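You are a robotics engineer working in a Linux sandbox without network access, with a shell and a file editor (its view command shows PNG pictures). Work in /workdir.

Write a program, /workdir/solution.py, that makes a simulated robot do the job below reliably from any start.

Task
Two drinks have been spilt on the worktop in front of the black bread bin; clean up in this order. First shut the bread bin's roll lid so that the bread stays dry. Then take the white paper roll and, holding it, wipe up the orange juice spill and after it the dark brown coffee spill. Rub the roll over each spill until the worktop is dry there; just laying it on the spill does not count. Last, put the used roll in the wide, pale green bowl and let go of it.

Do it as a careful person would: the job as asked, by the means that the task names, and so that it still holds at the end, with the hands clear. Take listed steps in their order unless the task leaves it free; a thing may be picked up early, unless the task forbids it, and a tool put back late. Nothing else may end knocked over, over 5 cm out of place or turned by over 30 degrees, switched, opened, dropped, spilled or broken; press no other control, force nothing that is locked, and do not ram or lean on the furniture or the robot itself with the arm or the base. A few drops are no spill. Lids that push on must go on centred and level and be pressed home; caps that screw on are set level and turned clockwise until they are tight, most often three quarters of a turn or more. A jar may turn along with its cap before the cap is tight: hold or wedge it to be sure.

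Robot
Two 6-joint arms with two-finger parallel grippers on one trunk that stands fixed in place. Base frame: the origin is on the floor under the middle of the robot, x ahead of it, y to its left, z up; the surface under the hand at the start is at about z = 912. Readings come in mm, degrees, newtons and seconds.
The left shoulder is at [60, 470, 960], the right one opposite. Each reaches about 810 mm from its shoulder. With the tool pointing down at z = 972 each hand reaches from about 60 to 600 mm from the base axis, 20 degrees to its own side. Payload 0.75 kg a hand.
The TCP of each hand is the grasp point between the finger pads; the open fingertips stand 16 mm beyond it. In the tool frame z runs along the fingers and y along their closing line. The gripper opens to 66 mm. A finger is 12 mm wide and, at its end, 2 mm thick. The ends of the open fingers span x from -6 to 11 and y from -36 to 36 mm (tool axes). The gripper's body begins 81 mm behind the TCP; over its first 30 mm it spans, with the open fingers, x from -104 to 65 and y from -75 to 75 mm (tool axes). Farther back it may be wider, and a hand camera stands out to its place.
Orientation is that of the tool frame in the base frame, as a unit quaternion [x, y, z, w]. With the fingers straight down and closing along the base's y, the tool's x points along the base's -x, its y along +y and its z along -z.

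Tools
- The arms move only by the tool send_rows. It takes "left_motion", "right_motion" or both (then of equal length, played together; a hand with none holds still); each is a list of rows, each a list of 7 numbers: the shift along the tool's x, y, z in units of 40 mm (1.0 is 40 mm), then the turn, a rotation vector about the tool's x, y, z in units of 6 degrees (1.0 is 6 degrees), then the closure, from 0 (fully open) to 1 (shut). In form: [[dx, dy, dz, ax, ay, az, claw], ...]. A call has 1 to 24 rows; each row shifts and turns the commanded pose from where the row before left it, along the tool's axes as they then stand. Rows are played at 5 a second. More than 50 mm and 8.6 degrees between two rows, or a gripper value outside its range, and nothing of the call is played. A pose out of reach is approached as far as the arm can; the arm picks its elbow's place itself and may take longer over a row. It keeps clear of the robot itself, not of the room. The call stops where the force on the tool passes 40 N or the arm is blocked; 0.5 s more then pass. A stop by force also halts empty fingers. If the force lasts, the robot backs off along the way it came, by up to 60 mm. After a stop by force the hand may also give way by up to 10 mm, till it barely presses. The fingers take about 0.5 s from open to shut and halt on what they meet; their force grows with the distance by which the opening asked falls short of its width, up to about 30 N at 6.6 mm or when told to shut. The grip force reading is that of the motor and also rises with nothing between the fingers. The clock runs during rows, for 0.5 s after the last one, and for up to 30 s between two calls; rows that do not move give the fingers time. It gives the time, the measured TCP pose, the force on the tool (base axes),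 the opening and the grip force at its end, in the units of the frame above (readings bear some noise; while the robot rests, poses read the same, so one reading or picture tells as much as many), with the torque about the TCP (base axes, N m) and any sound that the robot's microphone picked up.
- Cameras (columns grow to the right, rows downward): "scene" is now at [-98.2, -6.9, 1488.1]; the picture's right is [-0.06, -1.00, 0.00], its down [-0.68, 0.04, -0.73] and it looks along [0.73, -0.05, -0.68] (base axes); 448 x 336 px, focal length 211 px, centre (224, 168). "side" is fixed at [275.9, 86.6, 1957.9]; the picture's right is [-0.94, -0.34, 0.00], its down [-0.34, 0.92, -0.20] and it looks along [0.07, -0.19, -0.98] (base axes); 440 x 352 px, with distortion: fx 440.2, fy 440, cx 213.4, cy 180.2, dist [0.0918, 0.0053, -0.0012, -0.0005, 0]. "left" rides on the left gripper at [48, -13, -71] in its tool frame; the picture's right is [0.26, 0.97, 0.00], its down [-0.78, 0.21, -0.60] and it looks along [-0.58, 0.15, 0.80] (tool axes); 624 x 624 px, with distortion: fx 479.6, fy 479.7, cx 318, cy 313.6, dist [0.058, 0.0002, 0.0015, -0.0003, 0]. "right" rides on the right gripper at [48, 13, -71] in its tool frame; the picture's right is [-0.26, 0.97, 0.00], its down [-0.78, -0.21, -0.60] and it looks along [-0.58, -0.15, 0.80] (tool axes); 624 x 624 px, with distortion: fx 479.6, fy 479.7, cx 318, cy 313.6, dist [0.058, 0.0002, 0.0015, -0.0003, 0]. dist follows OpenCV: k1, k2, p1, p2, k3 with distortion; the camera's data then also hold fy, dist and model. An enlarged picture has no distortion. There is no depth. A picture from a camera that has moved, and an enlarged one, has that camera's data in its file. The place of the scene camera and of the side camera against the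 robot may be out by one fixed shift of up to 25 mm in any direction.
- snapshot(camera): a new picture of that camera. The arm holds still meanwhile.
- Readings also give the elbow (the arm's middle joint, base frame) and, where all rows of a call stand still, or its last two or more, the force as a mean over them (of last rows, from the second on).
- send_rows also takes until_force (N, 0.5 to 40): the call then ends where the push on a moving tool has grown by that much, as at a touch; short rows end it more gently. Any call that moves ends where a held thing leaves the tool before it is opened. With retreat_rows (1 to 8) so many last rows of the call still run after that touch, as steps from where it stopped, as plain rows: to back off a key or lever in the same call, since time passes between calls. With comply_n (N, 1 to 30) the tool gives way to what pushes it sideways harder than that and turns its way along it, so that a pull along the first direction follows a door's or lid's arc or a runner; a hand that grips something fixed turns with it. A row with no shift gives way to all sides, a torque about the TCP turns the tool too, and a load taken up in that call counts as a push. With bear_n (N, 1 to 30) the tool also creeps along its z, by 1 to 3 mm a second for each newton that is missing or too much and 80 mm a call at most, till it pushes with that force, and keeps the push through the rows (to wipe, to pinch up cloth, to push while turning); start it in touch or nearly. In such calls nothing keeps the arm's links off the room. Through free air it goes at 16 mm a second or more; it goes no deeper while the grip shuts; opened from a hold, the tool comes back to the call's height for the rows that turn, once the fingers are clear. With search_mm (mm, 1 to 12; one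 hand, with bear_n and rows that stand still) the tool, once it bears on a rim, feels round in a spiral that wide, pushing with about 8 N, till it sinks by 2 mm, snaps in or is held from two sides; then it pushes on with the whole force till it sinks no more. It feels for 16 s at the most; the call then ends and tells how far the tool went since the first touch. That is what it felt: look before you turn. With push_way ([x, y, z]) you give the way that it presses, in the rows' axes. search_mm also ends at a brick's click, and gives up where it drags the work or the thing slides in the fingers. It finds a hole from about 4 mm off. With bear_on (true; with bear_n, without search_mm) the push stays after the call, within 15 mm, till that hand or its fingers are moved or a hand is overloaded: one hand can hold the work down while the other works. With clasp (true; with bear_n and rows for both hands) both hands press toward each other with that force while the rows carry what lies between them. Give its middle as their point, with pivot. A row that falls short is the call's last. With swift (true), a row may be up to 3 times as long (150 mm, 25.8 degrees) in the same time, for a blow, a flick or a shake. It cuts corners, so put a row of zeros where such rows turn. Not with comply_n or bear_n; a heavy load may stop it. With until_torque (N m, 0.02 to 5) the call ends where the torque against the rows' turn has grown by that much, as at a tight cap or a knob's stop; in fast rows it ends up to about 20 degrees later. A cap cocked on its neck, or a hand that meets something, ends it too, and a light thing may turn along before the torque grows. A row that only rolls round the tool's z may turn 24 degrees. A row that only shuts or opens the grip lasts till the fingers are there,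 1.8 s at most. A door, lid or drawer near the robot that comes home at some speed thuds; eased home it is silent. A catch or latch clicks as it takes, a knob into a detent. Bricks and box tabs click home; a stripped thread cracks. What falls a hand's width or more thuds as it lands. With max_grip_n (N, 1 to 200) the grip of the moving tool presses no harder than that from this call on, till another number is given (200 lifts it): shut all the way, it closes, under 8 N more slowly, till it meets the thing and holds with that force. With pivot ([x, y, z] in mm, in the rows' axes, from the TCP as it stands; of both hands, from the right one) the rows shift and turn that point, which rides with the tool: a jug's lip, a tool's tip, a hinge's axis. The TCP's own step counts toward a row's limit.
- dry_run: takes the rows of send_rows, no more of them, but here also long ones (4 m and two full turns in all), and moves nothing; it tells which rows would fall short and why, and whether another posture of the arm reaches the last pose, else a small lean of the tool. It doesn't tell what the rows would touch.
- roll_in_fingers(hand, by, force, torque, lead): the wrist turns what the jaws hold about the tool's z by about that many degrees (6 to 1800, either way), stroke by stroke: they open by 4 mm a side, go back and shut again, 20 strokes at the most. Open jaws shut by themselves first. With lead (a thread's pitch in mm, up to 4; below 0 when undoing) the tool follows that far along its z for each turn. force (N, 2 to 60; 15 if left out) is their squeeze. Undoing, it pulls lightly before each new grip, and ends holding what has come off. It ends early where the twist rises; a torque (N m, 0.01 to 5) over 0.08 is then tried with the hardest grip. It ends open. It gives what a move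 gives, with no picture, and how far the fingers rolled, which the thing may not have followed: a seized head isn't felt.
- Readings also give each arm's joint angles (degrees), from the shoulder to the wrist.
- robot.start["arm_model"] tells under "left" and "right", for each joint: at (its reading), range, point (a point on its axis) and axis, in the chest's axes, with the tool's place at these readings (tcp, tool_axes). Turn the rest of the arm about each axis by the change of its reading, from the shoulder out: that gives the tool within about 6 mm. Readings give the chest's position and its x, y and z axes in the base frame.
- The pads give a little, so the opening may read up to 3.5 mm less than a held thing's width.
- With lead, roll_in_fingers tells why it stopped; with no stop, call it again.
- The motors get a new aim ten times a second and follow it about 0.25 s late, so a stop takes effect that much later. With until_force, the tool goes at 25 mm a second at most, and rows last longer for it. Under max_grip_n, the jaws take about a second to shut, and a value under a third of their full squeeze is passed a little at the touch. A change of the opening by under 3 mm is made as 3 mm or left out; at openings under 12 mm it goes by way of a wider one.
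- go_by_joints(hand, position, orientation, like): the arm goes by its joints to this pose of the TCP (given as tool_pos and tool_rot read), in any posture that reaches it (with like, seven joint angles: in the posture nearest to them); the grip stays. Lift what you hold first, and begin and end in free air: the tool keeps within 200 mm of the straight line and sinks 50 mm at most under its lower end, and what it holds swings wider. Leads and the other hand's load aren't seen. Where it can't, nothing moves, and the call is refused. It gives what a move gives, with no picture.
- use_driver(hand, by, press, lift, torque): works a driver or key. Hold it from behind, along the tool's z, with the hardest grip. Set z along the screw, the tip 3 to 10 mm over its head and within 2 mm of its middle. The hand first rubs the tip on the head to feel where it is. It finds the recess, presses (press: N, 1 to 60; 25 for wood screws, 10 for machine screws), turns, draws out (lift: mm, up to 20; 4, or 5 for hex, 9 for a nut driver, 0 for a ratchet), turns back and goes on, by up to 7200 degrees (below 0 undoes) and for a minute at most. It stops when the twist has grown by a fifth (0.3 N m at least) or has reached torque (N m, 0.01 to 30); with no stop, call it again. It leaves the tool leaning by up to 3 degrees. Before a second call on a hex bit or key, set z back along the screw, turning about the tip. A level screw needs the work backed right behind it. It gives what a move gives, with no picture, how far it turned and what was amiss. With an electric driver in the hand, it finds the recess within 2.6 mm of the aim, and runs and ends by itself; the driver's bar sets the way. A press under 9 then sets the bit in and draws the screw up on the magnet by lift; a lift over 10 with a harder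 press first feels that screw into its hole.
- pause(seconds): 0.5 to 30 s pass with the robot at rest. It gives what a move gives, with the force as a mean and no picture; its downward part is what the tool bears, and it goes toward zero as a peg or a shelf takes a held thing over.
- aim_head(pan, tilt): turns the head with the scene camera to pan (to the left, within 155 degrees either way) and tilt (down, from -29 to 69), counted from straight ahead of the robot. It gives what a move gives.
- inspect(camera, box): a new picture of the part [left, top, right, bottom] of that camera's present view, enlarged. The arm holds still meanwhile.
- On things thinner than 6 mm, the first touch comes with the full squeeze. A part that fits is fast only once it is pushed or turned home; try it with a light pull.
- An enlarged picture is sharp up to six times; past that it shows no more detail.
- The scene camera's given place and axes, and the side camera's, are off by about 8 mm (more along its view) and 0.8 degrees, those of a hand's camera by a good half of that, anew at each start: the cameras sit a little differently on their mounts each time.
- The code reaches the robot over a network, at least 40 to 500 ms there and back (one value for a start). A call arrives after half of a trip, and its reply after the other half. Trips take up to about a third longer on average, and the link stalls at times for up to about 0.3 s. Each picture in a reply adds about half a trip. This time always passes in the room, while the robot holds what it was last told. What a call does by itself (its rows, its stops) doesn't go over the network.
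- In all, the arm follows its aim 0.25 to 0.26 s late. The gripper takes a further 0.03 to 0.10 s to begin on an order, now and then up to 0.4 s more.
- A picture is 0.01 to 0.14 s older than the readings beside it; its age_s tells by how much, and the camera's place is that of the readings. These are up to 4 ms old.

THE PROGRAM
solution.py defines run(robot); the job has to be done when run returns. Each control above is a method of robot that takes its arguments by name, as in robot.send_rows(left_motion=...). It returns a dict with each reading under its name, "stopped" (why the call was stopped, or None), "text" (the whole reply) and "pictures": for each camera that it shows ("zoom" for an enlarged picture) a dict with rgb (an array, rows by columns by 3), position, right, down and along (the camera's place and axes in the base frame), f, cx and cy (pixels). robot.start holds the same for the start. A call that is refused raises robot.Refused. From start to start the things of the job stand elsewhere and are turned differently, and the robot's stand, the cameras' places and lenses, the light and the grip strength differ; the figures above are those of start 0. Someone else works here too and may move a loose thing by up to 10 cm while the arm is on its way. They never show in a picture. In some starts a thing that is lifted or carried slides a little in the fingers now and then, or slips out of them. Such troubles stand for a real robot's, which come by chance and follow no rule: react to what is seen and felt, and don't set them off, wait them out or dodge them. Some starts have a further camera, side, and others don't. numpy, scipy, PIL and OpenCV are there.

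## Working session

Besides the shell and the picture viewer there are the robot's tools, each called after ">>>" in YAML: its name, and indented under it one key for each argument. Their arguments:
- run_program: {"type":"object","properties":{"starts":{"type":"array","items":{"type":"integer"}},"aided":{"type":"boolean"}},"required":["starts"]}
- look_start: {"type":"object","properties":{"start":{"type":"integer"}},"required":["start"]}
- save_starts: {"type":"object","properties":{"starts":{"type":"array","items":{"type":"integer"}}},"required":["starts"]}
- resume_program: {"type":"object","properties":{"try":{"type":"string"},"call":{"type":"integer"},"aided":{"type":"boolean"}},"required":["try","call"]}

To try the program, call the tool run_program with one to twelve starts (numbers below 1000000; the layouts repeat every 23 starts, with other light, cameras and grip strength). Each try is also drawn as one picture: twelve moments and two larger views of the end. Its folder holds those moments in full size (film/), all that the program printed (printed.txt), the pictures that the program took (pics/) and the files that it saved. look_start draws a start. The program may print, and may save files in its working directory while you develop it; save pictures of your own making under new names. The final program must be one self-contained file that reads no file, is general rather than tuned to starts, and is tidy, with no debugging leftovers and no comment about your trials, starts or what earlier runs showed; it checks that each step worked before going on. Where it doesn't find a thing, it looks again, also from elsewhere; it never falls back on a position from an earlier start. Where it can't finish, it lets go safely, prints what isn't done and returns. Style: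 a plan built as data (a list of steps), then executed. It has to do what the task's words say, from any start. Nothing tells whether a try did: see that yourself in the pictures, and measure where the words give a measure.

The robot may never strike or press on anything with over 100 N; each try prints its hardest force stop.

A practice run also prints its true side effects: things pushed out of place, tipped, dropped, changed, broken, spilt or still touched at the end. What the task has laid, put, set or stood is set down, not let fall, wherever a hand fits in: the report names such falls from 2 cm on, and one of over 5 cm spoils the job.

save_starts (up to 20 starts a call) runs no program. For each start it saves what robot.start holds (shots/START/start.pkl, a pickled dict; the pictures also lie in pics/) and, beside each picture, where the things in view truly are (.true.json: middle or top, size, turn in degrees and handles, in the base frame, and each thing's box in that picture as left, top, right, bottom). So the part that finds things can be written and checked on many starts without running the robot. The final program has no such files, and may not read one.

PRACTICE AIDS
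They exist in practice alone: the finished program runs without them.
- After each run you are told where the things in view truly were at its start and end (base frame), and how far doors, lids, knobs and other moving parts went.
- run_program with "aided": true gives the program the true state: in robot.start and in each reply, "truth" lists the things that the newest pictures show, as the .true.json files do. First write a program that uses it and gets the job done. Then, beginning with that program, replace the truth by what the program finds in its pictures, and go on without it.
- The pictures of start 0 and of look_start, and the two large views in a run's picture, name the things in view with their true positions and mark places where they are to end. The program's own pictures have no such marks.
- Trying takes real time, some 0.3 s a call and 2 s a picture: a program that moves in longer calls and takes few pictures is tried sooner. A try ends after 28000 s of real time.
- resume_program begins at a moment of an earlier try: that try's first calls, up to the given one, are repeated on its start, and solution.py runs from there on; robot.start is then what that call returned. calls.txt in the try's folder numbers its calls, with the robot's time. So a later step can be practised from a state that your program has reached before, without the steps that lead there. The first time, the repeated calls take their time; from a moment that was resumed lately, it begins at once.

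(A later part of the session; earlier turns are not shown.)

```bash
cd /workdir; cat dev/p1_head.py dev/p2_see.py
```

```text
"""Shut the bread bin, wipe up the juice and then the coffee with the paper roll, and put
the roll in the bowl.

The head camera maps the worktop and checks each step. The hand cameras guide the fingers
to the lid's handle and into the roll's core, and look under the bowl's rim. Lengths are
in mm and angles in degrees.
"""
import copy

import cv2
import numpy as np
from scipy import ndimage, signal
from scipy.spatial.transform import Rotation

# The things.
WORKTOP = 912.0
ROLL_RADIUS, CORE_RADIUS, ROLL_HEIGHT = 52.0, 18.5, 100.0
BOWL_RADIUS, RIM_HEIGHT, FLOOR_HEIGHT = 103.0, 47.0, 9.0
BIN_WIDTH, STRIP_HEIGHT, PLINTH = 350.0, 33.0, 4.0      # the plinth juts out under the strip
AXLE_DEPTH, AXLE_HEIGHT, LID_RADIUS = 153.0, 30.0, 152.0
HANDLE_RADIUS, HANDLE_LENGTH = 169.0, 100.0
HANDLE_JUT = HANDLE_RADIUS - AXLE_DEPTH                 # before the strip, lid shut
HANDLE_SHUT, HANDLE_PLAY = 10.0, 1.5                    # its angle over the axle, lid shut

# The robot.
FINGERTIP, OPENING = 16.0, 66.0
WRIST, REACH = 200.0, 603.0                             # TCP to wrist, wrist to shoulder
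EASY_SPARE = 32.0                                       # nearer full reach, friction reads as force

# How the roll is held and used. One finger goes into its core, the other outside its wall.
# The fingers slant no more than the reach needs, and go only a little way in: a slanted finger
# that spans much of the round core holds the jaws wider apart and levers the roll over.
HOLD_TILTS, HOLD_ASIDE, SNUG_GAP = range(16, 37, 2), 33.0, 30.2
CARRY_HEIGHT, CARRY_LEAN, RIM_CLEARANCE, RUB_FORCE = 30.0, 7.0, 15.0, 3.0
RIM_GAP, HANDLE_GAP = 6.0, 15.0                         # kept from the bowl, and when passing the bin
MOST_NUDGE, NUDGE_SLACK = 30.0, 9.0                     # of the bowl, if it overhangs a spill
BIN_PUSHES = (9.0, 13.0, 16.0, 19.0, 22.0)              # of the aim beyond the bin's first place
MOST_RECESS = 6.0                                       # of the bin: the wall is close behind it
RUB_ROUNDS = 8
SPECK, DROP, DROPS = 16.0, 100.0, 250.0                 # wet areas

# The map of the worktop: one point for each cell.
CELL = 2.0
CORNER = np.array([200.0, -560.0])
CELLS = CORNER + CELL * np.moveaxis(np.indices((310, 450)), 0, -1)
UP = np.array([0.0, 0.0, 1.0])


class Trouble(Exception):
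    """A step did not work out this time."""


# ---------------------------------------------------------------- geometry

def length(vectors):
    return np.linalg.norm(vectors, axis=-1)


def unit(vectors):
    return vectors / np.maximum(length(vectors), 1e-9)[..., None]


def heading(angle):
    """Level unit vectors, turned to the left from straight ahead."""
    return np.stack([np.cos(np.radians(angle)), np.sin(np.radians(angle))], -1)


def bearing(vector):
    return np.degrees(np.arctan2(vector[..., 1], vector[..., 0]))


def at_height(places, z):
    places = np.asarray(places, float)[..., :2]
    return np.concatenate([places, np.full(places.shape[:-1] + (1,), z)], -1)


def lattice(spans, step):
    """All offsets on a regular grid within the given spans."""
    ticks = [step * np.arange(-int(span / step), int(span / step) + 1) for span in spans]
    return np.stack(np.meshgrid(*ticks), -1).reshape(-1, len(spans)).astype(float)


def along_path(points, count):
    """So many evenly spaced points on a path, from its first point to its last."""
    way = np.concatenate([[0], np.cumsum(length(np.diff(points, axis=0)))])
    return np.stack([np.interp(np.linspace(0, way[-1], count), way, c) for c in points.T], -1)


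def path_length(points):
    return length(np.diff(points, axis=0)).sum()


def cell_of(places):
    index = np.round((places - CORNER) / CELL).astype(int)
    return tuple(np.moveaxis(np.clip(index, 0, np.array(CELLS.shape[:2]) - 1), -1, 0))


def nearest_in(mask, places):
    """For each place, the nearest cell of the mask."""
    if not mask.any():
        raise Trouble("there is no room for the roll")
    index = ndimage.distance_transform_edt(~mask, return_distances=False, return_indices=True)
    return CELLS[tuple(index)][cell_of(places)]


def area(mask):
    return mask.sum() * CELL ** 2


def distance_to(mask):
    if not mask.any():
        return np.full(mask.shape, np.inf)
    return ndimage.distance_transform_edt(~mask) * CELL


def ring_mean(values, inner, outer):
    """The mean of a map over a ring round each cell."""
    n = int(outer / CELL)
    radius = CELL * np.hypot(*np.ogrid[-n:n + 1, -n:n + 1])
    kernel = (radius >= inner) & (radius <= outer)
    return signal.fftconvolve(values, kernel / kernel.sum(), mode="same")


def patches(mask, least_area):
    """The connected parts of a map that are large enough, the largest first."""
    labels, _ = ndimage.label(mask)
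    areas = np.bincount(labels.ravel())[1:] * CELL ** 2
    return [labels == i + 1 for i in np.argsort(-areas) if areas[i] >= least_area]


# ---------------------------------------------------------------- pictures

class View:
    """A picture with its camera. Colours are kept as logarithms of red, green and blue."""

    def __init__(self, picture, shift=0.0):
        self.eye = np.array(picture["position"], float) + shift
        self.axes = np.array([picture[k] for k in ("right", "down", "along")], float)
        self.focal = np.array([picture["f"], picture.get("fy", picture["f"])], float)
        self.centre = np.array([picture["cx"], picture["cy"]], float)
        self.dist = np.array(picture.get("dist", np.zeros(5)), float)
        smooth = cv2.GaussianBlur(picture["rgb"].astype(np.float32), (0, 0), 0.8)
        self.colours = np.log(smooth + 8)
        self.size = np.array(smooth.shape[1::-1])

    def project(self, points):
        x, y, z = np.moveaxis((points - self.eye) @ self.axes.T, -1, 0)
        z = np.maximum(z, 1.0)
        x, y = np.clip(x / z, -3, 3), np.clip(y / z, -3, 3)
        k1, k2, p1, p2, k3 = self.dist
        r2 = x * x + y * y
        gain = 1 + r2 * (k1 + r2 * (k2 + r2 * k3))
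        u = x * gain + 2 * p1 * x * y + p2 * (r2 + 2 * x * x)
        v = y * gain + 2 * p2 * x * y + p1 * (r2 + 2 * y * y)
        return np.stack([u, v], -1) * self.focal + self.centre

    def at_pixels(self, pixels):
        """The colours at these pixels; NaN outside the picture."""
        flat = (pixels - 0.5).astype(np.float32).reshape(-1, pixels.shape[-2], 2)
        parts = [cv2.remap(self.colours, flat[i:i + 30000], None, cv2.INTER_LINEAR,
                           borderValue=(np.nan,) * 3) for i in range(0, len(flat), 30000)]
        return np.concatenate(parts).reshape(pixels.shape[:-1] + (3,))

    def at(self, points):
        return self.at_pixels(self.project(points))

    def level(self, z):
        """The picture spread out on the map, as if all that it shows lay at this height."""
        return self.at(at_height(CELLS, z))

    def behind(self, place, radius, heights):
        """The cells that a round thing hides, if it is that wide at those heights."""
        shares = np.asarray(heights, float) / (self.eye[2] - WORKTOP)
        sights = [CELLS + share * (self.eye[:2] - CELLS) for share in shares]
        return np.any([length(sight - place) < radius for sight in sights], axis=0)

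    def moved(self, about, turn, shift):
        """This view for a camera that saw the map turned and shifted like that."""
        back = Rotation.from_euler("z", -turn, degrees=True)
        view = copy.copy(self)
        view.eye, view.axes = about + back.apply(self.eye - about - shift), back.apply(self.axes)
        return view


def light(colours):
    return colours.mean(-1)


def warmth(colours):
    return colours[..., 0] - colours[..., 2]


def green(colours):
    return colours[..., 1] - colours[..., 0]


def fit_outline(view, points, outward, contrast, stages):
    """Shifts an outline in space until it lies on edges of the picture.

    outward points across the outline. contrast(inside, outside) rates each point from its two
    colours. Each stage is (spans, step, half the edge's width in pixels). Gives the shift and
    its mean rating.
    """
    best, rating = np.zeros(3), 0.0
    for spans, step, width in stages:
        across = view.project(points + best + 0.5 * outward) - view.project(points + best)
        shifts = best + lattice(spans, step)
        pixels = view.project(points + shifts[:, None])
        across = width * unit(across)
        rated = contrast(view.at_pixels(pixels - across), view.at_pixels(pixels + across))
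        ratings = np.nan_to_num(rated).mean(-1)
        best, rating = shifts[ratings.argmax()], ratings.max()
    return best, rating


# ---------------------------------------------------------------- finding things

def spot_bowl(view):
    """Roughly where the map shows a pale green disc of the bowl's size."""
    colours = np.nan_to_num(view.level(WORKTOP + RIM_HEIGHT))
    pale = (green(colours) < 0.35) & (light(colours) > np.percentile(light(colours), 95) - 0.9)
    tint = pale * np.maximum(green(colours) + 0.12, 0)
    rating = ring_mean(tint, 0, BOWL_RADIUS - 8) - ring_mean(tint, BOWL_RADIUS + 8, BOWL_RADIUS + 35)
    if rating.max() < 0.08:
        raise Trouble("the bowl is not in sight")
    return CELLS.reshape(-1, 2)[rating.argmax()]


def fit_bowl(view, guess, height_span=0.0):
    """The middle of the bowl's rim, sought also this far above and below its known height."""
    outward = at_height(heading(np.arange(0, 360, 3)), 0)
    middle = at_height(guess, WORKTOP + RIM_HEIGHT)
    sight = middle - view.eye
    fits = []
    for rise in lattice([height_span], 2)[:, 0]:
        start = middle + sight * rise / sight[2]
        shift, rating = fit_outline(view, start + BOWL_RADIUS * outward, outward,
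                                    lambda inside, outside: np.tanh(green(inside - outside) / 0.15),
                                    [((24, 24, 0), 3, 4), ((3, 3, 0), 0.5, 1.5)])
        fits.append((rating, start + shift))
    rating, middle = max(fits, key=lambda fit: fit[0])
    if rating < 0.3:
        raise Trouble("the bowl's rim is not clear")
    return middle


def worktop_colour(view, bowl):
    """The commonest colour behind and beside the bowl."""
    off = CELLS - bowl
    colours = view.level(WORKTOP)[(abs(length(off) - 220) < 100) & (off[..., 0] > 0)]
    colours = colours[np.isfinite(light(colours))]
    if len(colours) < 500:
        raise Trouble("the worktop is not in sight")
    colours = colours[light(colours) > np.percentile(light(colours), 80) - 0.6]
    choices = np.arange(-0.3, 0.6, 0.01)
    alike = abs(warmth(colours) - choices[:, None]) < 0.05
    return np.median(colours[alike[alike.sum(1).argmax()]], axis=0)


def spot_roll(view, worktop, base=WORKTOP):
    """Roughly where the map shows the top of the upright roll: a white ring with a dark core."""
    colours = np.nan_to_num(view.level(base + ROLL_HEIGHT) - worktop, nan=-1.0)
    shade = np.clip(light(colours), -0.3, 0.6)
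    white = (warmth(colours) < -0.04) & (green(colours) < 0.14) & (shade > 0)
    ring = ring_mean(shade, CORE_RADIUS + 5, ROLL_RADIUS - 6)
    share = ring_mean(white, CORE_RADIUS + 5, ROLL_RADIUS - 6)
    rating = np.minimum(ring - ring_mean(shade, 0, CORE_RADIUS - 4), 0.4) * share ** 3
    if rating.max() < 0.12:
        raise Trouble("the roll is not seen standing upright")
    return CELLS.reshape(-1, 2)[rating.argmax()]


def fit_roll(view, worktop, guess, base=WORKTOP, hinge=None):
    """Where the roll's top is, from its outline and its core, and how far it leans about a hinge."""
    away = bearing(guess - view.eye[:2])
    back = at_height(heading(away + np.arange(-80, 81, 8)), 0)
    sides = np.repeat(at_height(heading(away + np.array([-94, 94])), 0), 14, axis=0)
    drops = np.tile(np.linspace(8, ROLL_HEIGHT - 8, 14), 2)[:, None]
    core = at_height(heading(np.arange(0, 360, 20)), 0)
    points = np.vstack([(ROLL_RADIUS - 1) * back - UP, -(ROLL_RADIUS - 1) * back - (ROLL_HEIGHT - 1) * UP,
                        ROLL_RADIUS * sides - drops * UP, CORE_RADIUS * core])
    outward = np.vstack([back, -back, sides, -core])

    def contrast(inside, outside):
        paper = (light(inside - worktop) > -0.7) * np.clip(0.15 - warmth(inside - worktop) / 0.12, 0, 1)
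        step = np.hypot(light(inside - outside), 2 * warmth(inside - outside))
        return paper * np.tanh(step / 0.3)

    fits = []
    for lean in [0] if hinge is None else range(-9, 31, 3):
        turn = Rotation.from_rotvec(lean * (UP if hinge is None else hinge), degrees=True)
        top = at_height(guess, base + heading(abs(lean)) @ [ROLL_HEIGHT, ROLL_RADIUS])
        shift, rating = fit_outline(view, top + turn.apply(points), turn.apply(outward), contrast,
                                    [((36, 36, 0), 2, 3), ((3, 3, 0), 0.5, 1.5)])
        fits.append((rating, guess + shift[:2], lean))
    rating, place, lean = max(fits, key=lambda fit: fit[0])
    if rating < 0.22:
        raise Trouble("the roll's outline is not clear")
    return place, lean


def fit_core(view, guess, span, top):
    """The middle of the core's mouth, at about the height top, in a hand camera's picture."""
    outward = at_height(heading(np.arange(0, 360, 10)), 0)

    def contrast(inside, outside):
        return (light(outside) > 4.3) * np.tanh(light(outside - inside) / 0.2)

    shift, rating = fit_outline(view, guess + CORE_RADIUS * outward, outward, contrast,
                                [((span, span, 22), 2, 8), ((4, 4, 4), 0.5, 2.5)])
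    if rating < 0.36 or abs(guess[2] + shift[2] - top) > 18:
        raise Trouble("the roll's core is not where it was")
    return guess + shift


def fit_fingers(view, tcp, axes, gap):
    """How far a hand camera's given place is out, in tool axes, from the open fingers' edges."""
    points, outward = [], []
    for side, taper in ((-1, 0.17), (1, 0.135)):
        for back in np.linspace(1, 36, 24):
            points.append([-4 - taper * back, side * gap / 2, FINGERTIP - back])
            outward.append([-1, 0, taper])
        for x in np.linspace(-3.3, 5.8, 16):
            points.append([x, side * gap / 2, FINGERTIP])
            outward.append([0, 0, 1])
    shift, rating = fit_outline(view, tcp + np.array(points) @ axes.T, np.array(outward) @ axes.T,
                                lambda inside, outside: np.tanh(abs(light(inside - outside)) / 0.35),
                                [((13, 13, 13), 1, 3), ((1.5, 1.5, 1.5), 0.25, 1.5)])
    return -shift @ axes, rating


def fit_bin_front(view, worktop, bowl):
    """A point on the top edge of the bin's tan front strip, and the way into the bin."""
    colours = np.nan_to_num(view.level(WORKTOP + STRIP_HEIGHT) - worktop)
    dark = (light(colours) < -0.85) & (warmth(colours) < 0.3)
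    tan = (light(colours) > -0.85) & (warmth(colours) > 0.05)
    edge = np.roll(tan, 3, axis=0) & np.roll(dark, -3, axis=0) & (CELLS[..., 0] > bowl[0])
    points = CELLS[edge]
    best = np.zeros(len(points), bool)
    for inward in heading(np.arange(-30, 30.1, 0.5)):
        depth = points @ inward
        counts = np.convolve(np.bincount(np.maximum(depth, 0).astype(int), minlength=12), np.ones(12), "same")
        on_line = abs(depth - counts.argmax()) < 7
        if on_line.sum() > best.sum():
            best = on_line
    if area(best) < 0.4 * 12 * BIN_WIDTH:
        raise Trouble("the bread bin is not in sight")
    x, y = points[best].T
    slope, intercept = np.polyfit(y, x, 1)
    middle = np.mean(np.percentile(y, [2, 98]))
    return np.array([intercept + slope * middle, middle]), unit(np.array([1.0, -slope]))


def fit_bar(view, guess, along, span, side, step):
    """Lines of sight to the two ends of the handle's bar, sought within span of a guess.

    The bar is brighter by at least step than what lies this far to either side of it.
    """
    across = unit(np.cross(along, guess - view.eye))
    ticks, rows = np.arange(-110, 110, 0.5), np.arange(-span - side, span + side, 1.0)
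    best = (0.0, None)
    for slant in np.radians(np.arange(-7, 7.1, 1)):
        chart = guess + ticks[:, None] * (along + slant * across) + rows[:, None, None] * across
        shade = np.nan_to_num(light(view.at(chart)), nan=4.0)
        bar = ndimage.maximum_filter1d(shade, 3, axis=0)[side:-side]
        below, above = shade[:-2 * side], shade[2 * side:]
        ridge = np.minimum(bar - (below + above) / 2 - 1.2, bar - np.maximum(below, above) - step)
        total = np.cumsum(np.clip(ridge, -0.6, 0.4), axis=1)
        gain = total - np.minimum.accumulate(total, axis=1)
        row, last = np.unravel_index(gain.argmax(), gain.shape)
        first = total[row, :last + 1].argmin()
        if gain[row, last] > best[0]:
            best = (gain[row, last], chart[row + side, [first, last]])
    if best[1] is None or abs(length(best[1][1] - best[1][0]) / HANDLE_LENGTH - 1) > 0.3:
        raise Trouble("the lid's handle is not clear")
    return unit(best[1] - view.eye)


def find_spills(view, worktop, open_top):
    """The cells of the orange juice and of the dark coffee."""
    colours = np.nan_to_num(view.level(WORKTOP) - worktop)
    spills = {}
    for name, shade in (("juice", light(colours) > -0.55), ("coffee", light(colours) <= -0.55)):
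        core = ndimage.binary_opening((warmth(colours) > 0.33) & shade & open_top, iterations=3)
        found = patches(core, 1000)
        if not found:
            raise Trouble(f"the {name} is not in sight")
        spills[name] = ndimage.binary_fill_holes((distance_to(found[0]) < 9) & (warmth(colours) > 0.2) & open_top)
    return spills


def align_with_map(view, worktop, wet, dry, bowl):
    """Where a hand camera sees a spill's outline and the bowl's rim: the turn and shift for View.moved."""
    slope = np.stack(np.gradient(ndimage.gaussian_filter(wet.astype(float), 2)), -1)
    edge = wet & ~ndimage.binary_erosion(wet) & (distance_to(dry) < 8)
    if edge.sum() < 40:
        raise Trouble("too little of the spill's outline is seen")
    off_spill, off_bowl = -unit(slope[edge][::3]), heading(np.arange(0, 360, 9))
    outward = at_height(np.vstack([off_spill, off_bowl]), 0)
    points = np.vstack([at_height(CELLS[edge][::3] + CELL / 2 * off_spill, WORKTOP),
                        at_height(bowl + BOWL_RADIUS * off_bowl, WORKTOP + RIM_HEIGHT)])
    on_spill = points[:, 2] == WORKTOP
    about = points[on_spill].mean(0)

    def contrast(inside, outside):
        within, without = (np.tanh((warmth(c - worktop) - 0.25) / 0.15) for c in (inside, outside))
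        return np.where(on_spill, (within - without) / 2, np.tanh(green(inside - outside) / 0.15))

    rough, _ = fit_outline(view, points, outward, contrast, [((66, 66, 20), 4, 9)])
    fits = []
    for turn in np.arange(-8, 8.1, 1):
        shift, rating = fit_outline(view.moved(about, turn, rough), points, outward, contrast,
                                    [((9, 9, 9), 3, 5), ((2, 2, 2), 1, 3)])
        fits.append((rating, turn, rough + Rotation.from_euler("z", turn, degrees=True).apply(shift)))
    rating, turn, shift = max(fits, key=lambda fit: fit[0])
    if rating < 0.25:
        raise Trouble("the hand camera does not show the spill")
    return about, turn, shift
```

```bash
cd /workdir; cat dev/p3_arm.py
```

```text
# ---------------------------------------------------------------- the arms

def tool_axes(turn, tilt):
    """The tool with its fingers tilted from straight down toward a heading."""
    return Rotation.from_euler("yz", [-tilt, turn], degrees=True).as_matrix() @ np.diag([-1.0, 1.0, -1.0])


class Arm:
    """One arm. It keeps track of its aim, which the soft joints follow only roughly."""

    def __init__(self, robot, name):
        self.robot, self.name = robot, name
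        self.side = 1 if name == "left" else -1
        self.shoulder = np.array([60.0, 470.0 * self.side, 960.0])
        self.closure, self.holding = 0.0, False
        self.camera_shift, self.camera_rating = np.zeros(3), 0.0
        self.watching, self.alignment = False, None     # a spill, and how its view fits the map
        self.read(robot.start)
        self.aim, self.aim_axes = self.tcp, self.axes

    def read(self, reply):
        self.tcp = np.array(reply[self.name + "_tool_pos"], float)
        self.axes = Rotation.from_quat(reply[self.name + "_tool_rot"]).as_matrix()
        self.gap = reply[self.name + "_finger_gap"]
        self.joints = reply[self.name + "_joint angles"]

    def bearing_to(self, place):
        return bearing(place[:2] - self.shoulder[:2])

    def overreach(self, tcp, axes):
        """By how much the TCP is too far out from the shoulder; below zero it is within reach."""
        wrist = tcp - WRIST * axes[:, 2] - self.shoulder
        return length(wrist[..., :2]) - np.sqrt(np.maximum(REACH ** 2 - wrist[..., 2] ** 2, 0))

    def drawn_in(self, tcp, axes):
        return tcp - max(self.overreach(tcp, axes), 0) * unit(at_height(tcp - self.shoulder, 0))

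    def has_roll(self):
        return abs(self.gap - (ROLL_RADIUS - CORE_RADIUS)) < 14

    def move(self, path, axes=None, step=30.0, rest=0, press=False):
        """Aims along a path as far as it is in reach, turning evenly to the given axes."""
        path = np.vstack([self.aim, path])
        axes = self.aim_axes if axes is None else axes
        turn = Rotation.from_matrix(self.aim_axes.T @ axes).as_rotvec(degrees=True)
        count = int(max(path_length(path) / step, length(turn) / 7)) + 1
        turn_a_row = Rotation.from_rotvec(turn / count, degrees=True).as_matrix()
        rows = []
        for point in along_path(path, count + 1)[1:]:
            frame = self.aim_axes @ turn_a_row
            point = self.drawn_in(point, frame)
            rows.append([*((point - self.aim) @ self.aim_axes / 40), *(turn / count / 6), self.closure])
            self.aim, self.aim_axes = point, frame
        rows += [[0, 0, 0, 0, 0, 0, self.closure]] * rest
        options = {"bear_n": RUB_FORCE, "push_way": (-UP @ axes).tolist()} if press else {}
        for part in np.array_split(np.array(rows, float), -(-len(rows) // 24)):
            reply = self.robot.send_rows(**{self.name + "_motion": part.tolist()}, **options)
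            self.read(reply)
            slipped = self.holding and not self.has_roll()
            if reply["stopped"] or slipped:
                self.aim, self.aim_axes = self.tcp, self.axes
                self.holding = self.holding and not slipped
                raise Trouble("the roll slipped out" if slipped else f"stopped: {reply['stopped']}")
        if press:
            self.aim = at_height(self.aim, self.tcp[2])

    def move_by(self, shift, **how):
        self.move([self.aim + shift], **how)

    def settle(self, target, within=3.0, step=8.0):
        """Shifts the aim until the hand itself has come to the target."""
        for _ in range(4):
            if length(target - self.tcp) < within:
                break
            self.move_by(target - self.tcp, step=step)

    def come_to(self, target):
        """Nears a target downward and outward: on its way up or in, the hand sags far more."""
        outward, way = unit(at_height(target - self.shoulder, 0)), target - self.tcp
        if way @ outward < -4 or way[2] > 4:
            self.move([self.aim + (max(way[2], 0) + 25) * UP, self.aim + way + 25 * UP - 20 * outward], step=12)
        self.settle(target, within=5, step=10)

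    def rise_to(self, z, within=3.0):
        """Lifts the hand until it has itself come up to this height."""
        for _ in range(14):
            if self.tcp[2] > z - within:
                return
            self.move_by(max(z - self.tcp[2], 3.5) * UP, step=8)
        raise Trouble(f"the {self.name} hand does not come up")

    def sink_to(self, z, within=1.5):
        for _ in range(8):
            if self.tcp[2] > z + within:
                self.move_by(min(z - self.tcp[2], -3.0) * UP, step=8)

    def grip(self, closure):
        self.closure = closure
        self.move_by(0, rest=3)

    def back_out(self):
        """Opens the fingers and draws them back and up."""
        self.holding = False
        self.grip(0.0)
        self.move_by(55 * unit(0.2 * UP - self.aim_axes[:, 2]), step=7)

    def park(self):
        """Goes up and aside, out of the head camera's way, and makes aim and arm agree."""
        place, axes = self.shoulder + [240, 0, 230], tool_axes(0, 15)
        over = self.aim + 0.2 * (place - self.aim)
        self.closure, self.watching = 0.0, False
        self.move([at_height(over, max(over[2], place[2] - 50)), place], axes)
        self.read(self.robot.go_by_joints(hand=self.name, position=place.tolist(), like=self.joints,
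                                          orientation=Rotation.from_matrix(axes).as_quat().tolist()))

    def view(self):
        """A picture from this hand. The open fingers in it show where the camera truly is."""
        picture = self.robot.snapshot(camera=self.name)["pictures"][self.name]
        if self.gap > OPENING - 3:
            shift, rating = fit_fingers(View(picture), self.tcp, self.axes, self.gap)
            if rating > self.camera_rating:
                self.camera_shift, self.camera_rating = shift, rating
        return View(picture, self.axes @ self.camera_shift)
```

```bash
cd /workdir; sed -n 1,330p dev/p4_job.py
```

```text
# ---------------------------------------------------------------- what the head camera knows

class Scene:
    """The map of the worktop. Its places differ from the arms' by a small offset."""

    def __init__(self, robot):
        self.robot = robot
        self.shift = np.zeros(3)

    def wide(self):
        self.whole = View(self.robot.snapshot(camera="scene")["pictures"]["scene"], self.shift)
        return self.whole

    def zoom(self, point, half_width):
        """An enlarged picture of the surroundings of a point."""
        size = self.whole.size
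        half = min(half_width * self.whole.focal[0] / length(point - self.whole.eye) / size[0], 0.5) * size
        middle = np.clip(self.whole.project(point), half, size - half)
        box = np.round(np.concatenate([middle - half, middle + half])).astype(int).tolist()
        return View(self.robot.inspect(camera="scene", box=box)["pictures"]["zoom"], self.shift)

    def survey(self, pan, tilt):
        """Turns the head to the bowl and maps the bowl, the bin, the spills and the hob."""
        self.shift = np.zeros(3)
        self.robot.aim_head(pan=pan, tilt=tilt)
        sight = at_height(spot_bowl(self.wide()) + [110, 30], WORKTOP) - self.whole.eye
        self.robot.aim_head(pan=float(bearing(sight)), tilt=float(-np.degrees(np.arcsin(unit(sight)[2]))))
        guess = spot_bowl(self.wide())
        rim = fit_bowl(self.zoom(at_height(guess, WORKTOP + RIM_HEIGHT), 170), guess, height_span=40)
        self.shift = (WORKTOP + RIM_HEIGHT - rim[2]) * UP
        self.bowl = self.first_bowl = rim[:2]
        self.wide()
        view = self.zoom(at_height(self.bowl + [120, 0], WORKTOP), 330)
        worktop = worktop_colour(view, self.bowl)
        self.front, self.inward = fit_bin_front(view, worktop, self.bowl)
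        self.first_front = self.front
        self.spills = find_spills(view, worktop, self.open_top())
        self.wet = {name: cells.copy() for name, cells in self.spills.items()}
        self.dry_at_first = self.wet_and_dry(view)[1]
        self.behind_bowl = view.behind(self.bowl, BOWL_RADIUS + 4, [RIM_HEIGHT])
        dark = (light(view.level(WORKTOP) - worktop) < -0.9) & (distance_to(self.spills["coffee"]) > 15)
        self.hob_distance = distance_to(sum(patches(dark & self.open_top(15), 3000), np.zeros_like(dark)))

    def recess(self):
        """How far the bin has given way."""
        return (self.front - self.first_front) @ self.inward

    def along_bin(self):
        return np.array([-self.inward[1], self.inward[0]])

    def open_top(self, margin=0.0):
        """The cells that the bin neither covers nor hides."""
        off = CELLS - self.front
        return (off @ self.inward < -PLINTH - margin) | (abs(off @ self.along_bin()) > BIN_WIDTH / 2 + 60)

    def lid_point(self, angle, radius):
        """A point in the lid's middle plane, as seen from its axle."""
        level, rise = radius * np.moveaxis(heading(angle), -1, 0)
        return np.multiply.outer(-level, at_height(self.inward, 0)) + np.multiply.outer(rise, UP)

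    def axle(self):
        return at_height(self.front + AXLE_DEPTH * self.inward, WORKTOP + AXLE_HEIGHT)

    def handle_angle(self):
        """Looks at the bin and gives the angle at which its handle stands over the axle."""
        middle = self.axle() + self.lid_point(35, HANDLE_RADIUS)
        view = self.zoom(middle - 40 * UP, 230)
        self.find_bin_again(view)
        along = at_height(self.along_bin(), 0)
        sight = unit(fit_bar(view, middle, along, 100, side=7, step=0.5).sum(0))
        angles = np.arange(0, 85, 0.2)
        arc = self.axle() + self.lid_point(angles, HANDLE_RADIUS) - view.eye
        best = abs(arc @ np.cross(sight, along)).argmin()
        aside = (sight * (arc[best] @ sight) - arc[best]) @ along
        self.front = self.front + aside * along[:2]
        return angles[best]

    def find_bin_again(self, view):
        try:
            point, self.inward = fit_bin_front(view, worktop_colour(view, self.bowl), self.bowl)
        except Trouble:
            return
        self.front = self.front + (point - self.front) @ self.inward * self.inward

    def find_bowl_again(self, view):
        try:
            self.bowl = fit_bowl(view, self.bowl)[:2]
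        except Trouble:
            self.bowl = fit_bowl(view, spot_bowl(self.wide()))[:2]

    def look_at_bowl(self):
        self.find_bowl_again(self.zoom(at_height(self.bowl, WORKTOP + RIM_HEIGHT), 230))

    def base_at(self, place):
        """The height at which the roll stands there."""
        return WORKTOP + FLOOR_HEIGHT * (length(place - self.bowl) < BOWL_RADIUS / 2)

    def find_roll(self):
        view = self.wide()
        guess = spot_roll(view, worktop_colour(view, self.bowl))
        view = self.zoom(at_height((guess + self.bowl) / 2, WORKTOP + 40), 300)
        self.find_bowl_again(view)
        return fit_roll(view, worktop_colour(view, self.bowl), guess, self.base_at(guess))[0]

    def wet_and_dry(self, view):
        """The cells that a picture shows to be wet, and those that it shows to be dry."""
        colours = view.level(WORKTOP) - worktop_colour(view, self.bowl)
        seen = self.open_top() & ~view.behind(self.bowl, BOWL_RADIUS + 4, [RIM_HEIGHT])
        seen &= length(CELLS - self.bowl) > 0.7 * BOWL_RADIUS
        bare = (abs(warmth(colours)) < 0.12) & (light(colours) > -0.7) & (light(colours) < 0.3)
        return seen & (warmth(colours) > 0.22), seen & bare

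    def note_wet(self, view, name, hidden):
        """Brings the map of a spill up to date with a picture."""
        wet, dry = self.wet_and_dry(view)
        others = np.any([cells for other, cells in self.spills.items() if other != name], axis=0)
        near = distance_to(self.spills[name]) < np.minimum(distance_to(others), 12)
        parts = patches(wet & (self.open_top(8) | self.open_top(2) & near), 12)
        wet = sum((part for part in parts if area(part & near) > area(part & others)), np.zeros_like(wet))
        wet &= distance_to(others) > 8
        self.wet[name] = self.wet[name] & (hidden | ~dry) | (wet & ~hidden)
        self.spills[name] |= self.wet[name] & self.open_top(8)

    def map_under_rim(self, view, name):
        """Adds what a hand camera sees of a spill. Gives the way in which its view fits the map."""
        if area(self.wet[name]) < 0.8 * area(self.spills[name]):
            raise Trouble("the spill has lost its outline")
        alignment = align_with_map(view, worktop_colour(view, self.bowl), self.wet[name], self.dry_at_first,
                                   self.bowl)
        self.note_wet(view.moved(*alignment), name, hidden=self.dry_at_first | self.wet[name])
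        return alignment

    def assume_wet(self, name):
        """Takes a spill to go on behind the bowl, up to its rim."""
        self.wet[name] |= (self.behind_bowl & (distance_to(self.spills[name]) < 55)
                           & (length(CELLS - self.first_bowl) > BOWL_RADIUS))

    def bin_distance(self, places):
        """How far places are from the bin's plinth or the handle of its shut lid."""
        depth, aside = (places - self.front) @ self.inward, abs((places - self.front) @ self.along_bin())
        return np.minimum(*(np.hypot(np.maximum(-depth - out, 0), np.maximum(aside - width / 2, 0))
                            for out, width in ((PLINTH, BIN_WIDTH), (HANDLE_JUT, HANDLE_LENGTH))))

    def room(self, shun=None):
        """For each cell, how much room the roll has there, also from a spill to be shunned."""
        distances = [length(CELLS - self.bowl) - BOWL_RADIUS - RIM_GAP, self.bin_distance(CELLS),
                     self.hob_distance - 4]
        if shun:
            distances.append(distance_to(self.spills[shun]) - 9)
        return np.min(distances, axis=0) - ROLL_RADIUS

    def off_handle(self, places):
        """These places for the roll, drawn back so far that it can pass the lid's handle."""
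        excess = (places - self.front) @ self.inward + ROLL_RADIUS + HANDLE_JUT + HANDLE_GAP
        return places - np.multiply.outer(np.maximum(excess, 0), self.inward)

    def way_round_bowl(self, start, goal, free):
        """A path for the roll that passes behind the bowl and keeps to the free cells."""
        ends = np.array([start, goal]) - self.bowl
        count = int(length(goal - start) / 6) + 3
        turns, radii = np.linspace(*bearing(ends), count), np.linspace(*length(ends), count)
        path = self.off_handle(self.bowl + radii[:, None] * heading(turns))
        return np.vstack([nearest_in(free, path)[:-1], goal])


def rubbing_loop(patch, free):
    """A closed path for the roll's middle on which its end sweeps the whole patch."""
    cells = CELLS[patch]
    middle = (cells.min(0) + cells.max(0)) / 2
    ways = heading(np.arange(0, 361, 10))
    rim = cells[((cells - middle) @ ways.T).argmax(0)] + 10 * ways
    rim = along_path(rim, max(int(path_length(rim) / 8), 16))
    radius = np.maximum(length(rim - middle) - (ROLL_RADIUS - 12), 22)
    loop = nearest_in(free, middle + radius[:, None] * unit(rim - middle))
    loop = np.where((length(loop - rim) > ROLL_RADIUS - 6)[:, None], nearest_in(free, rim), loop)
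    return nearest_in(free, along_path(loop, int(path_length(loop) / 6) + 2))


# ---------------------------------------------------------------- the job

class Job:
    def __init__(self, robot):
        self.scene = Scene(robot)
        self.left, self.right = Arm(robot, "left"), Arm(robot, "right")
        self.offset = np.zeros(2)       # from a place on the map to the same place for the arm
        self.lid_offset = None          # the same for the lid's handle
        self.tilt = HOLD_TILTS[-1]      # of the fingers that hold the roll
        self.stand_z = None             # the hand's height when the roll that it holds stands
        self.offsets = []               # as measured since the roll was last taken
        self.rounds = {"juice": 0, "coffee": 0}
        self.pushes = BIN_PUSHES
        self.undone = []

    # Looking.

    def look_round(self, attempt):
        self.right.park()
        self.scene.survey(*((-10, 42), (-35, 48), (15, 36))[attempt % 3])

    def look_under_rim(self, arm, name):
        """Aims a hand camera from the side at the part of a spill that the bowl hides."""
        scene = self.scene
        target = scene.bowl + self.offset + 110 * unit(CELLS[scene.spills[name]].mean(0) - scene.bowl)
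        for turn in -arm.side * np.arange(90, 45, -5):
            place, axes = at_height(target - 235 * heading(turn), WORKTOP + 205), tool_axes(turn, 24)
            if arm.overreach(place, axes) < -15:
                break
        arm.move([place], axes)
        arm.watching = True
        if not arm.alignment:
            try:
                arm.alignment = scene.map_under_rim(arm.view(), name)
            except Trouble:
                scene.assume_wet(name)

    def map_juice(self, attempt):
        self.look_under_rim(self.right, "juice")
        self.right.park()

    # The lid.

    def sight_handle(self, guess, aside):
        """Where the right hand's camera sees the handle. Its length tells how far off it is."""
        arm, along = self.right, at_height(self.scene.along_bin(), 0)
        axes = tool_axes(arm.bearing_to(guess) - 3, 62)
        vantage = guess + aside * along + 10 * UP - 115 * axes[:, 2]
        arm.move([at_height((arm.aim + vantage) / 2, max(vantage[2], arm.aim[2])), vantage], axes)
        view = arm.view()
        sights = fit_bar(view, guess + 8 * UP, along, 30, side=5, step=0.9)
        ranges = np.linalg.lstsq(sights.T * [-1, 1], HANDLE_LENGTH * along, rcond=None)[0]
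        handle = view.eye + ranges @ sights / 2
        if length(handle - guess) > 60:
            raise Trouble("the cameras disagree about the handle")
        return handle

    def shut_lid(self, attempt):
        """Hooks the shut fingertips over the handle and draws it down its arc."""
        scene, arm = self.scene, self.right
        angle = scene.handle_angle()
        if angle < HANDLE_SHUT + HANDLE_PLAY:
            return
        on_map = scene.axle() + scene.lid_point(angle, HANDLE_RADIUS)
        guess = on_map + at_height(self.offset, 0)
        if attempt or self.lid_offset is None:
            self.lid_offset = self.sight_handle(guess, 40 - 12 * attempt) - on_map
        turn = arm.bearing_to(guess) - 3
        axle = scene.axle() + self.lid_offset - at_height(20 * scene.along_bin(), 0)
        angles = np.linspace(angle + 7, HANDLE_SHUT + 1 - attempt, 12)
        tips = axle + scene.lid_point(angles, LID_RADIUS + np.interp(angles, [15, 50], [4, 1]) - 3 * attempt)
        for tilt in range(58, 76, 2):
            axes = tool_axes(turn, tilt)
            if arm.overreach(tips[0] - FINGERTIP * axes[:, 2], axes) < -7:
                break
        first = tips[0] - FINGERTIP * axes[:, 2]
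        hover = first + scene.lid_point(49, 26.0)
        arm.closure = 1.0
        arm.move([hover + 15 * unit(UP - axes[:, 2]), hover], axes, step=12)
        arm.settle(hover)
        lag = arm.aim - arm.tcp
        arm.move([first + lag], step=5)
        last_axes = tool_axes(turn, 52)
        arm.move(tips + lag - FINGERTIP * np.linspace(axes[:, 2], last_axes[:, 2], len(tips)), last_axes, step=5)
        arm.move_by(45 * unit(0.7 * UP - at_height(scene.inward, 0)), step=8)
        arm.park()
        if scene.handle_angle() > HANDLE_SHUT + HANDLE_PLAY:
            raise Trouble("the lid is still open")
        self.offset = self.lid_offset[:2]

    # Handling the roll.

    def hand_over(self, arm, places, z, turn):
        """Where the TCP is when it holds the roll at these places on the map."""
        return at_height(places + self.offset + HOLD_ASIDE * heading(turn + 90 * arm.side), z)

    def turn_of(self, arm):
        return bearing(arm.aim_axes[:, 2])

    def roll_place(self, arm):
        return (arm.tcp - self.hand_over(arm, np.zeros(2), 0, self.turn_of(arm)))[:2]

    def in_reach(self, arm, places, turn, tilt, spare, lift=0.0):
        tcp = self.hand_over(arm, places, WORKTOP + ROLL_HEIGHT + lift, turn)
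        return arm.overreach(tcp, tool_axes(turn, tilt)) < -spare

    def tilt_for(self, arm, places):
        """The least tilt of the fingers at which the arm reaches all these places with ease."""
        for tilt in HOLD_TILTS:
            if all(self.in_reach(arm, place, arm.bearing_to(place), tilt, EASY_SPARE) for place in places):
                break
        return tilt

    def grasp(self, arm, place, tilt):
        """Guides one finger into the roll's core by the hand camera, and pinches the wall."""
        self.tilt = tilt
        axes = tool_axes(arm.bearing_to(place) + 5 * arm.side, tilt)
        depth = 29 - 0.4 * tilt
        to_tcp = -axes @ [1.25, -arm.side * OPENING / 2, FINGERTIP - depth]
        top = self.scene.base_at(place) + ROLL_HEIGHT
        core = at_height(place + self.offset, top)
        far = core + to_tcp - 110 * axes[:, 2]
        arm.move([far + 25 * UP - 35 * axes[:, 2], far], axes)
        core = fit_core(arm.view(), core, 36, top)
        back = 55
        for _ in range(7):
            arm.come_to(core + to_tcp - back * axes[:, 2])
            before, core = core, fit_core(arm.view(), core, 30, top)
            if back < 40 and length(core - before) < 5:
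                break
            back = 30 if length(core - before) < 15 else 70
        else:
            raise Trouble("the roll's core is not clear")
        goal = core + to_tcp
        aside = goal - arm.tcp - ((goal - arm.tcp) @ axes[:, 2]) * axes[:, 2]
        arm.move([arm.aim + aside, arm.aim + goal - arm.tcp], step=4)
        for _ in range(3):
            if length(goal - arm.tcp) > 3.5 and length(goal - arm.aim) < 30:
                arm.move_by(goal - arm.tcp, step=4)
        if length(goal - arm.tcp) > 8:
            raise Trouble("the finger does not go into the core")
        self.pinch(arm)
        self.stand_z, self.offsets = arm.tcp[2] - (self.scene.base_at(place) - WORKTOP), []
        self.look_at_held_roll(arm)

    def pinch(self, arm):
        """Shuts the fingers on the wall, a little higher or lower until their gap is snug."""
        arm.grip(1.0)
        for _ in range(3):
            if abs(arm.gap - SNUG_GAP) < 1:
```

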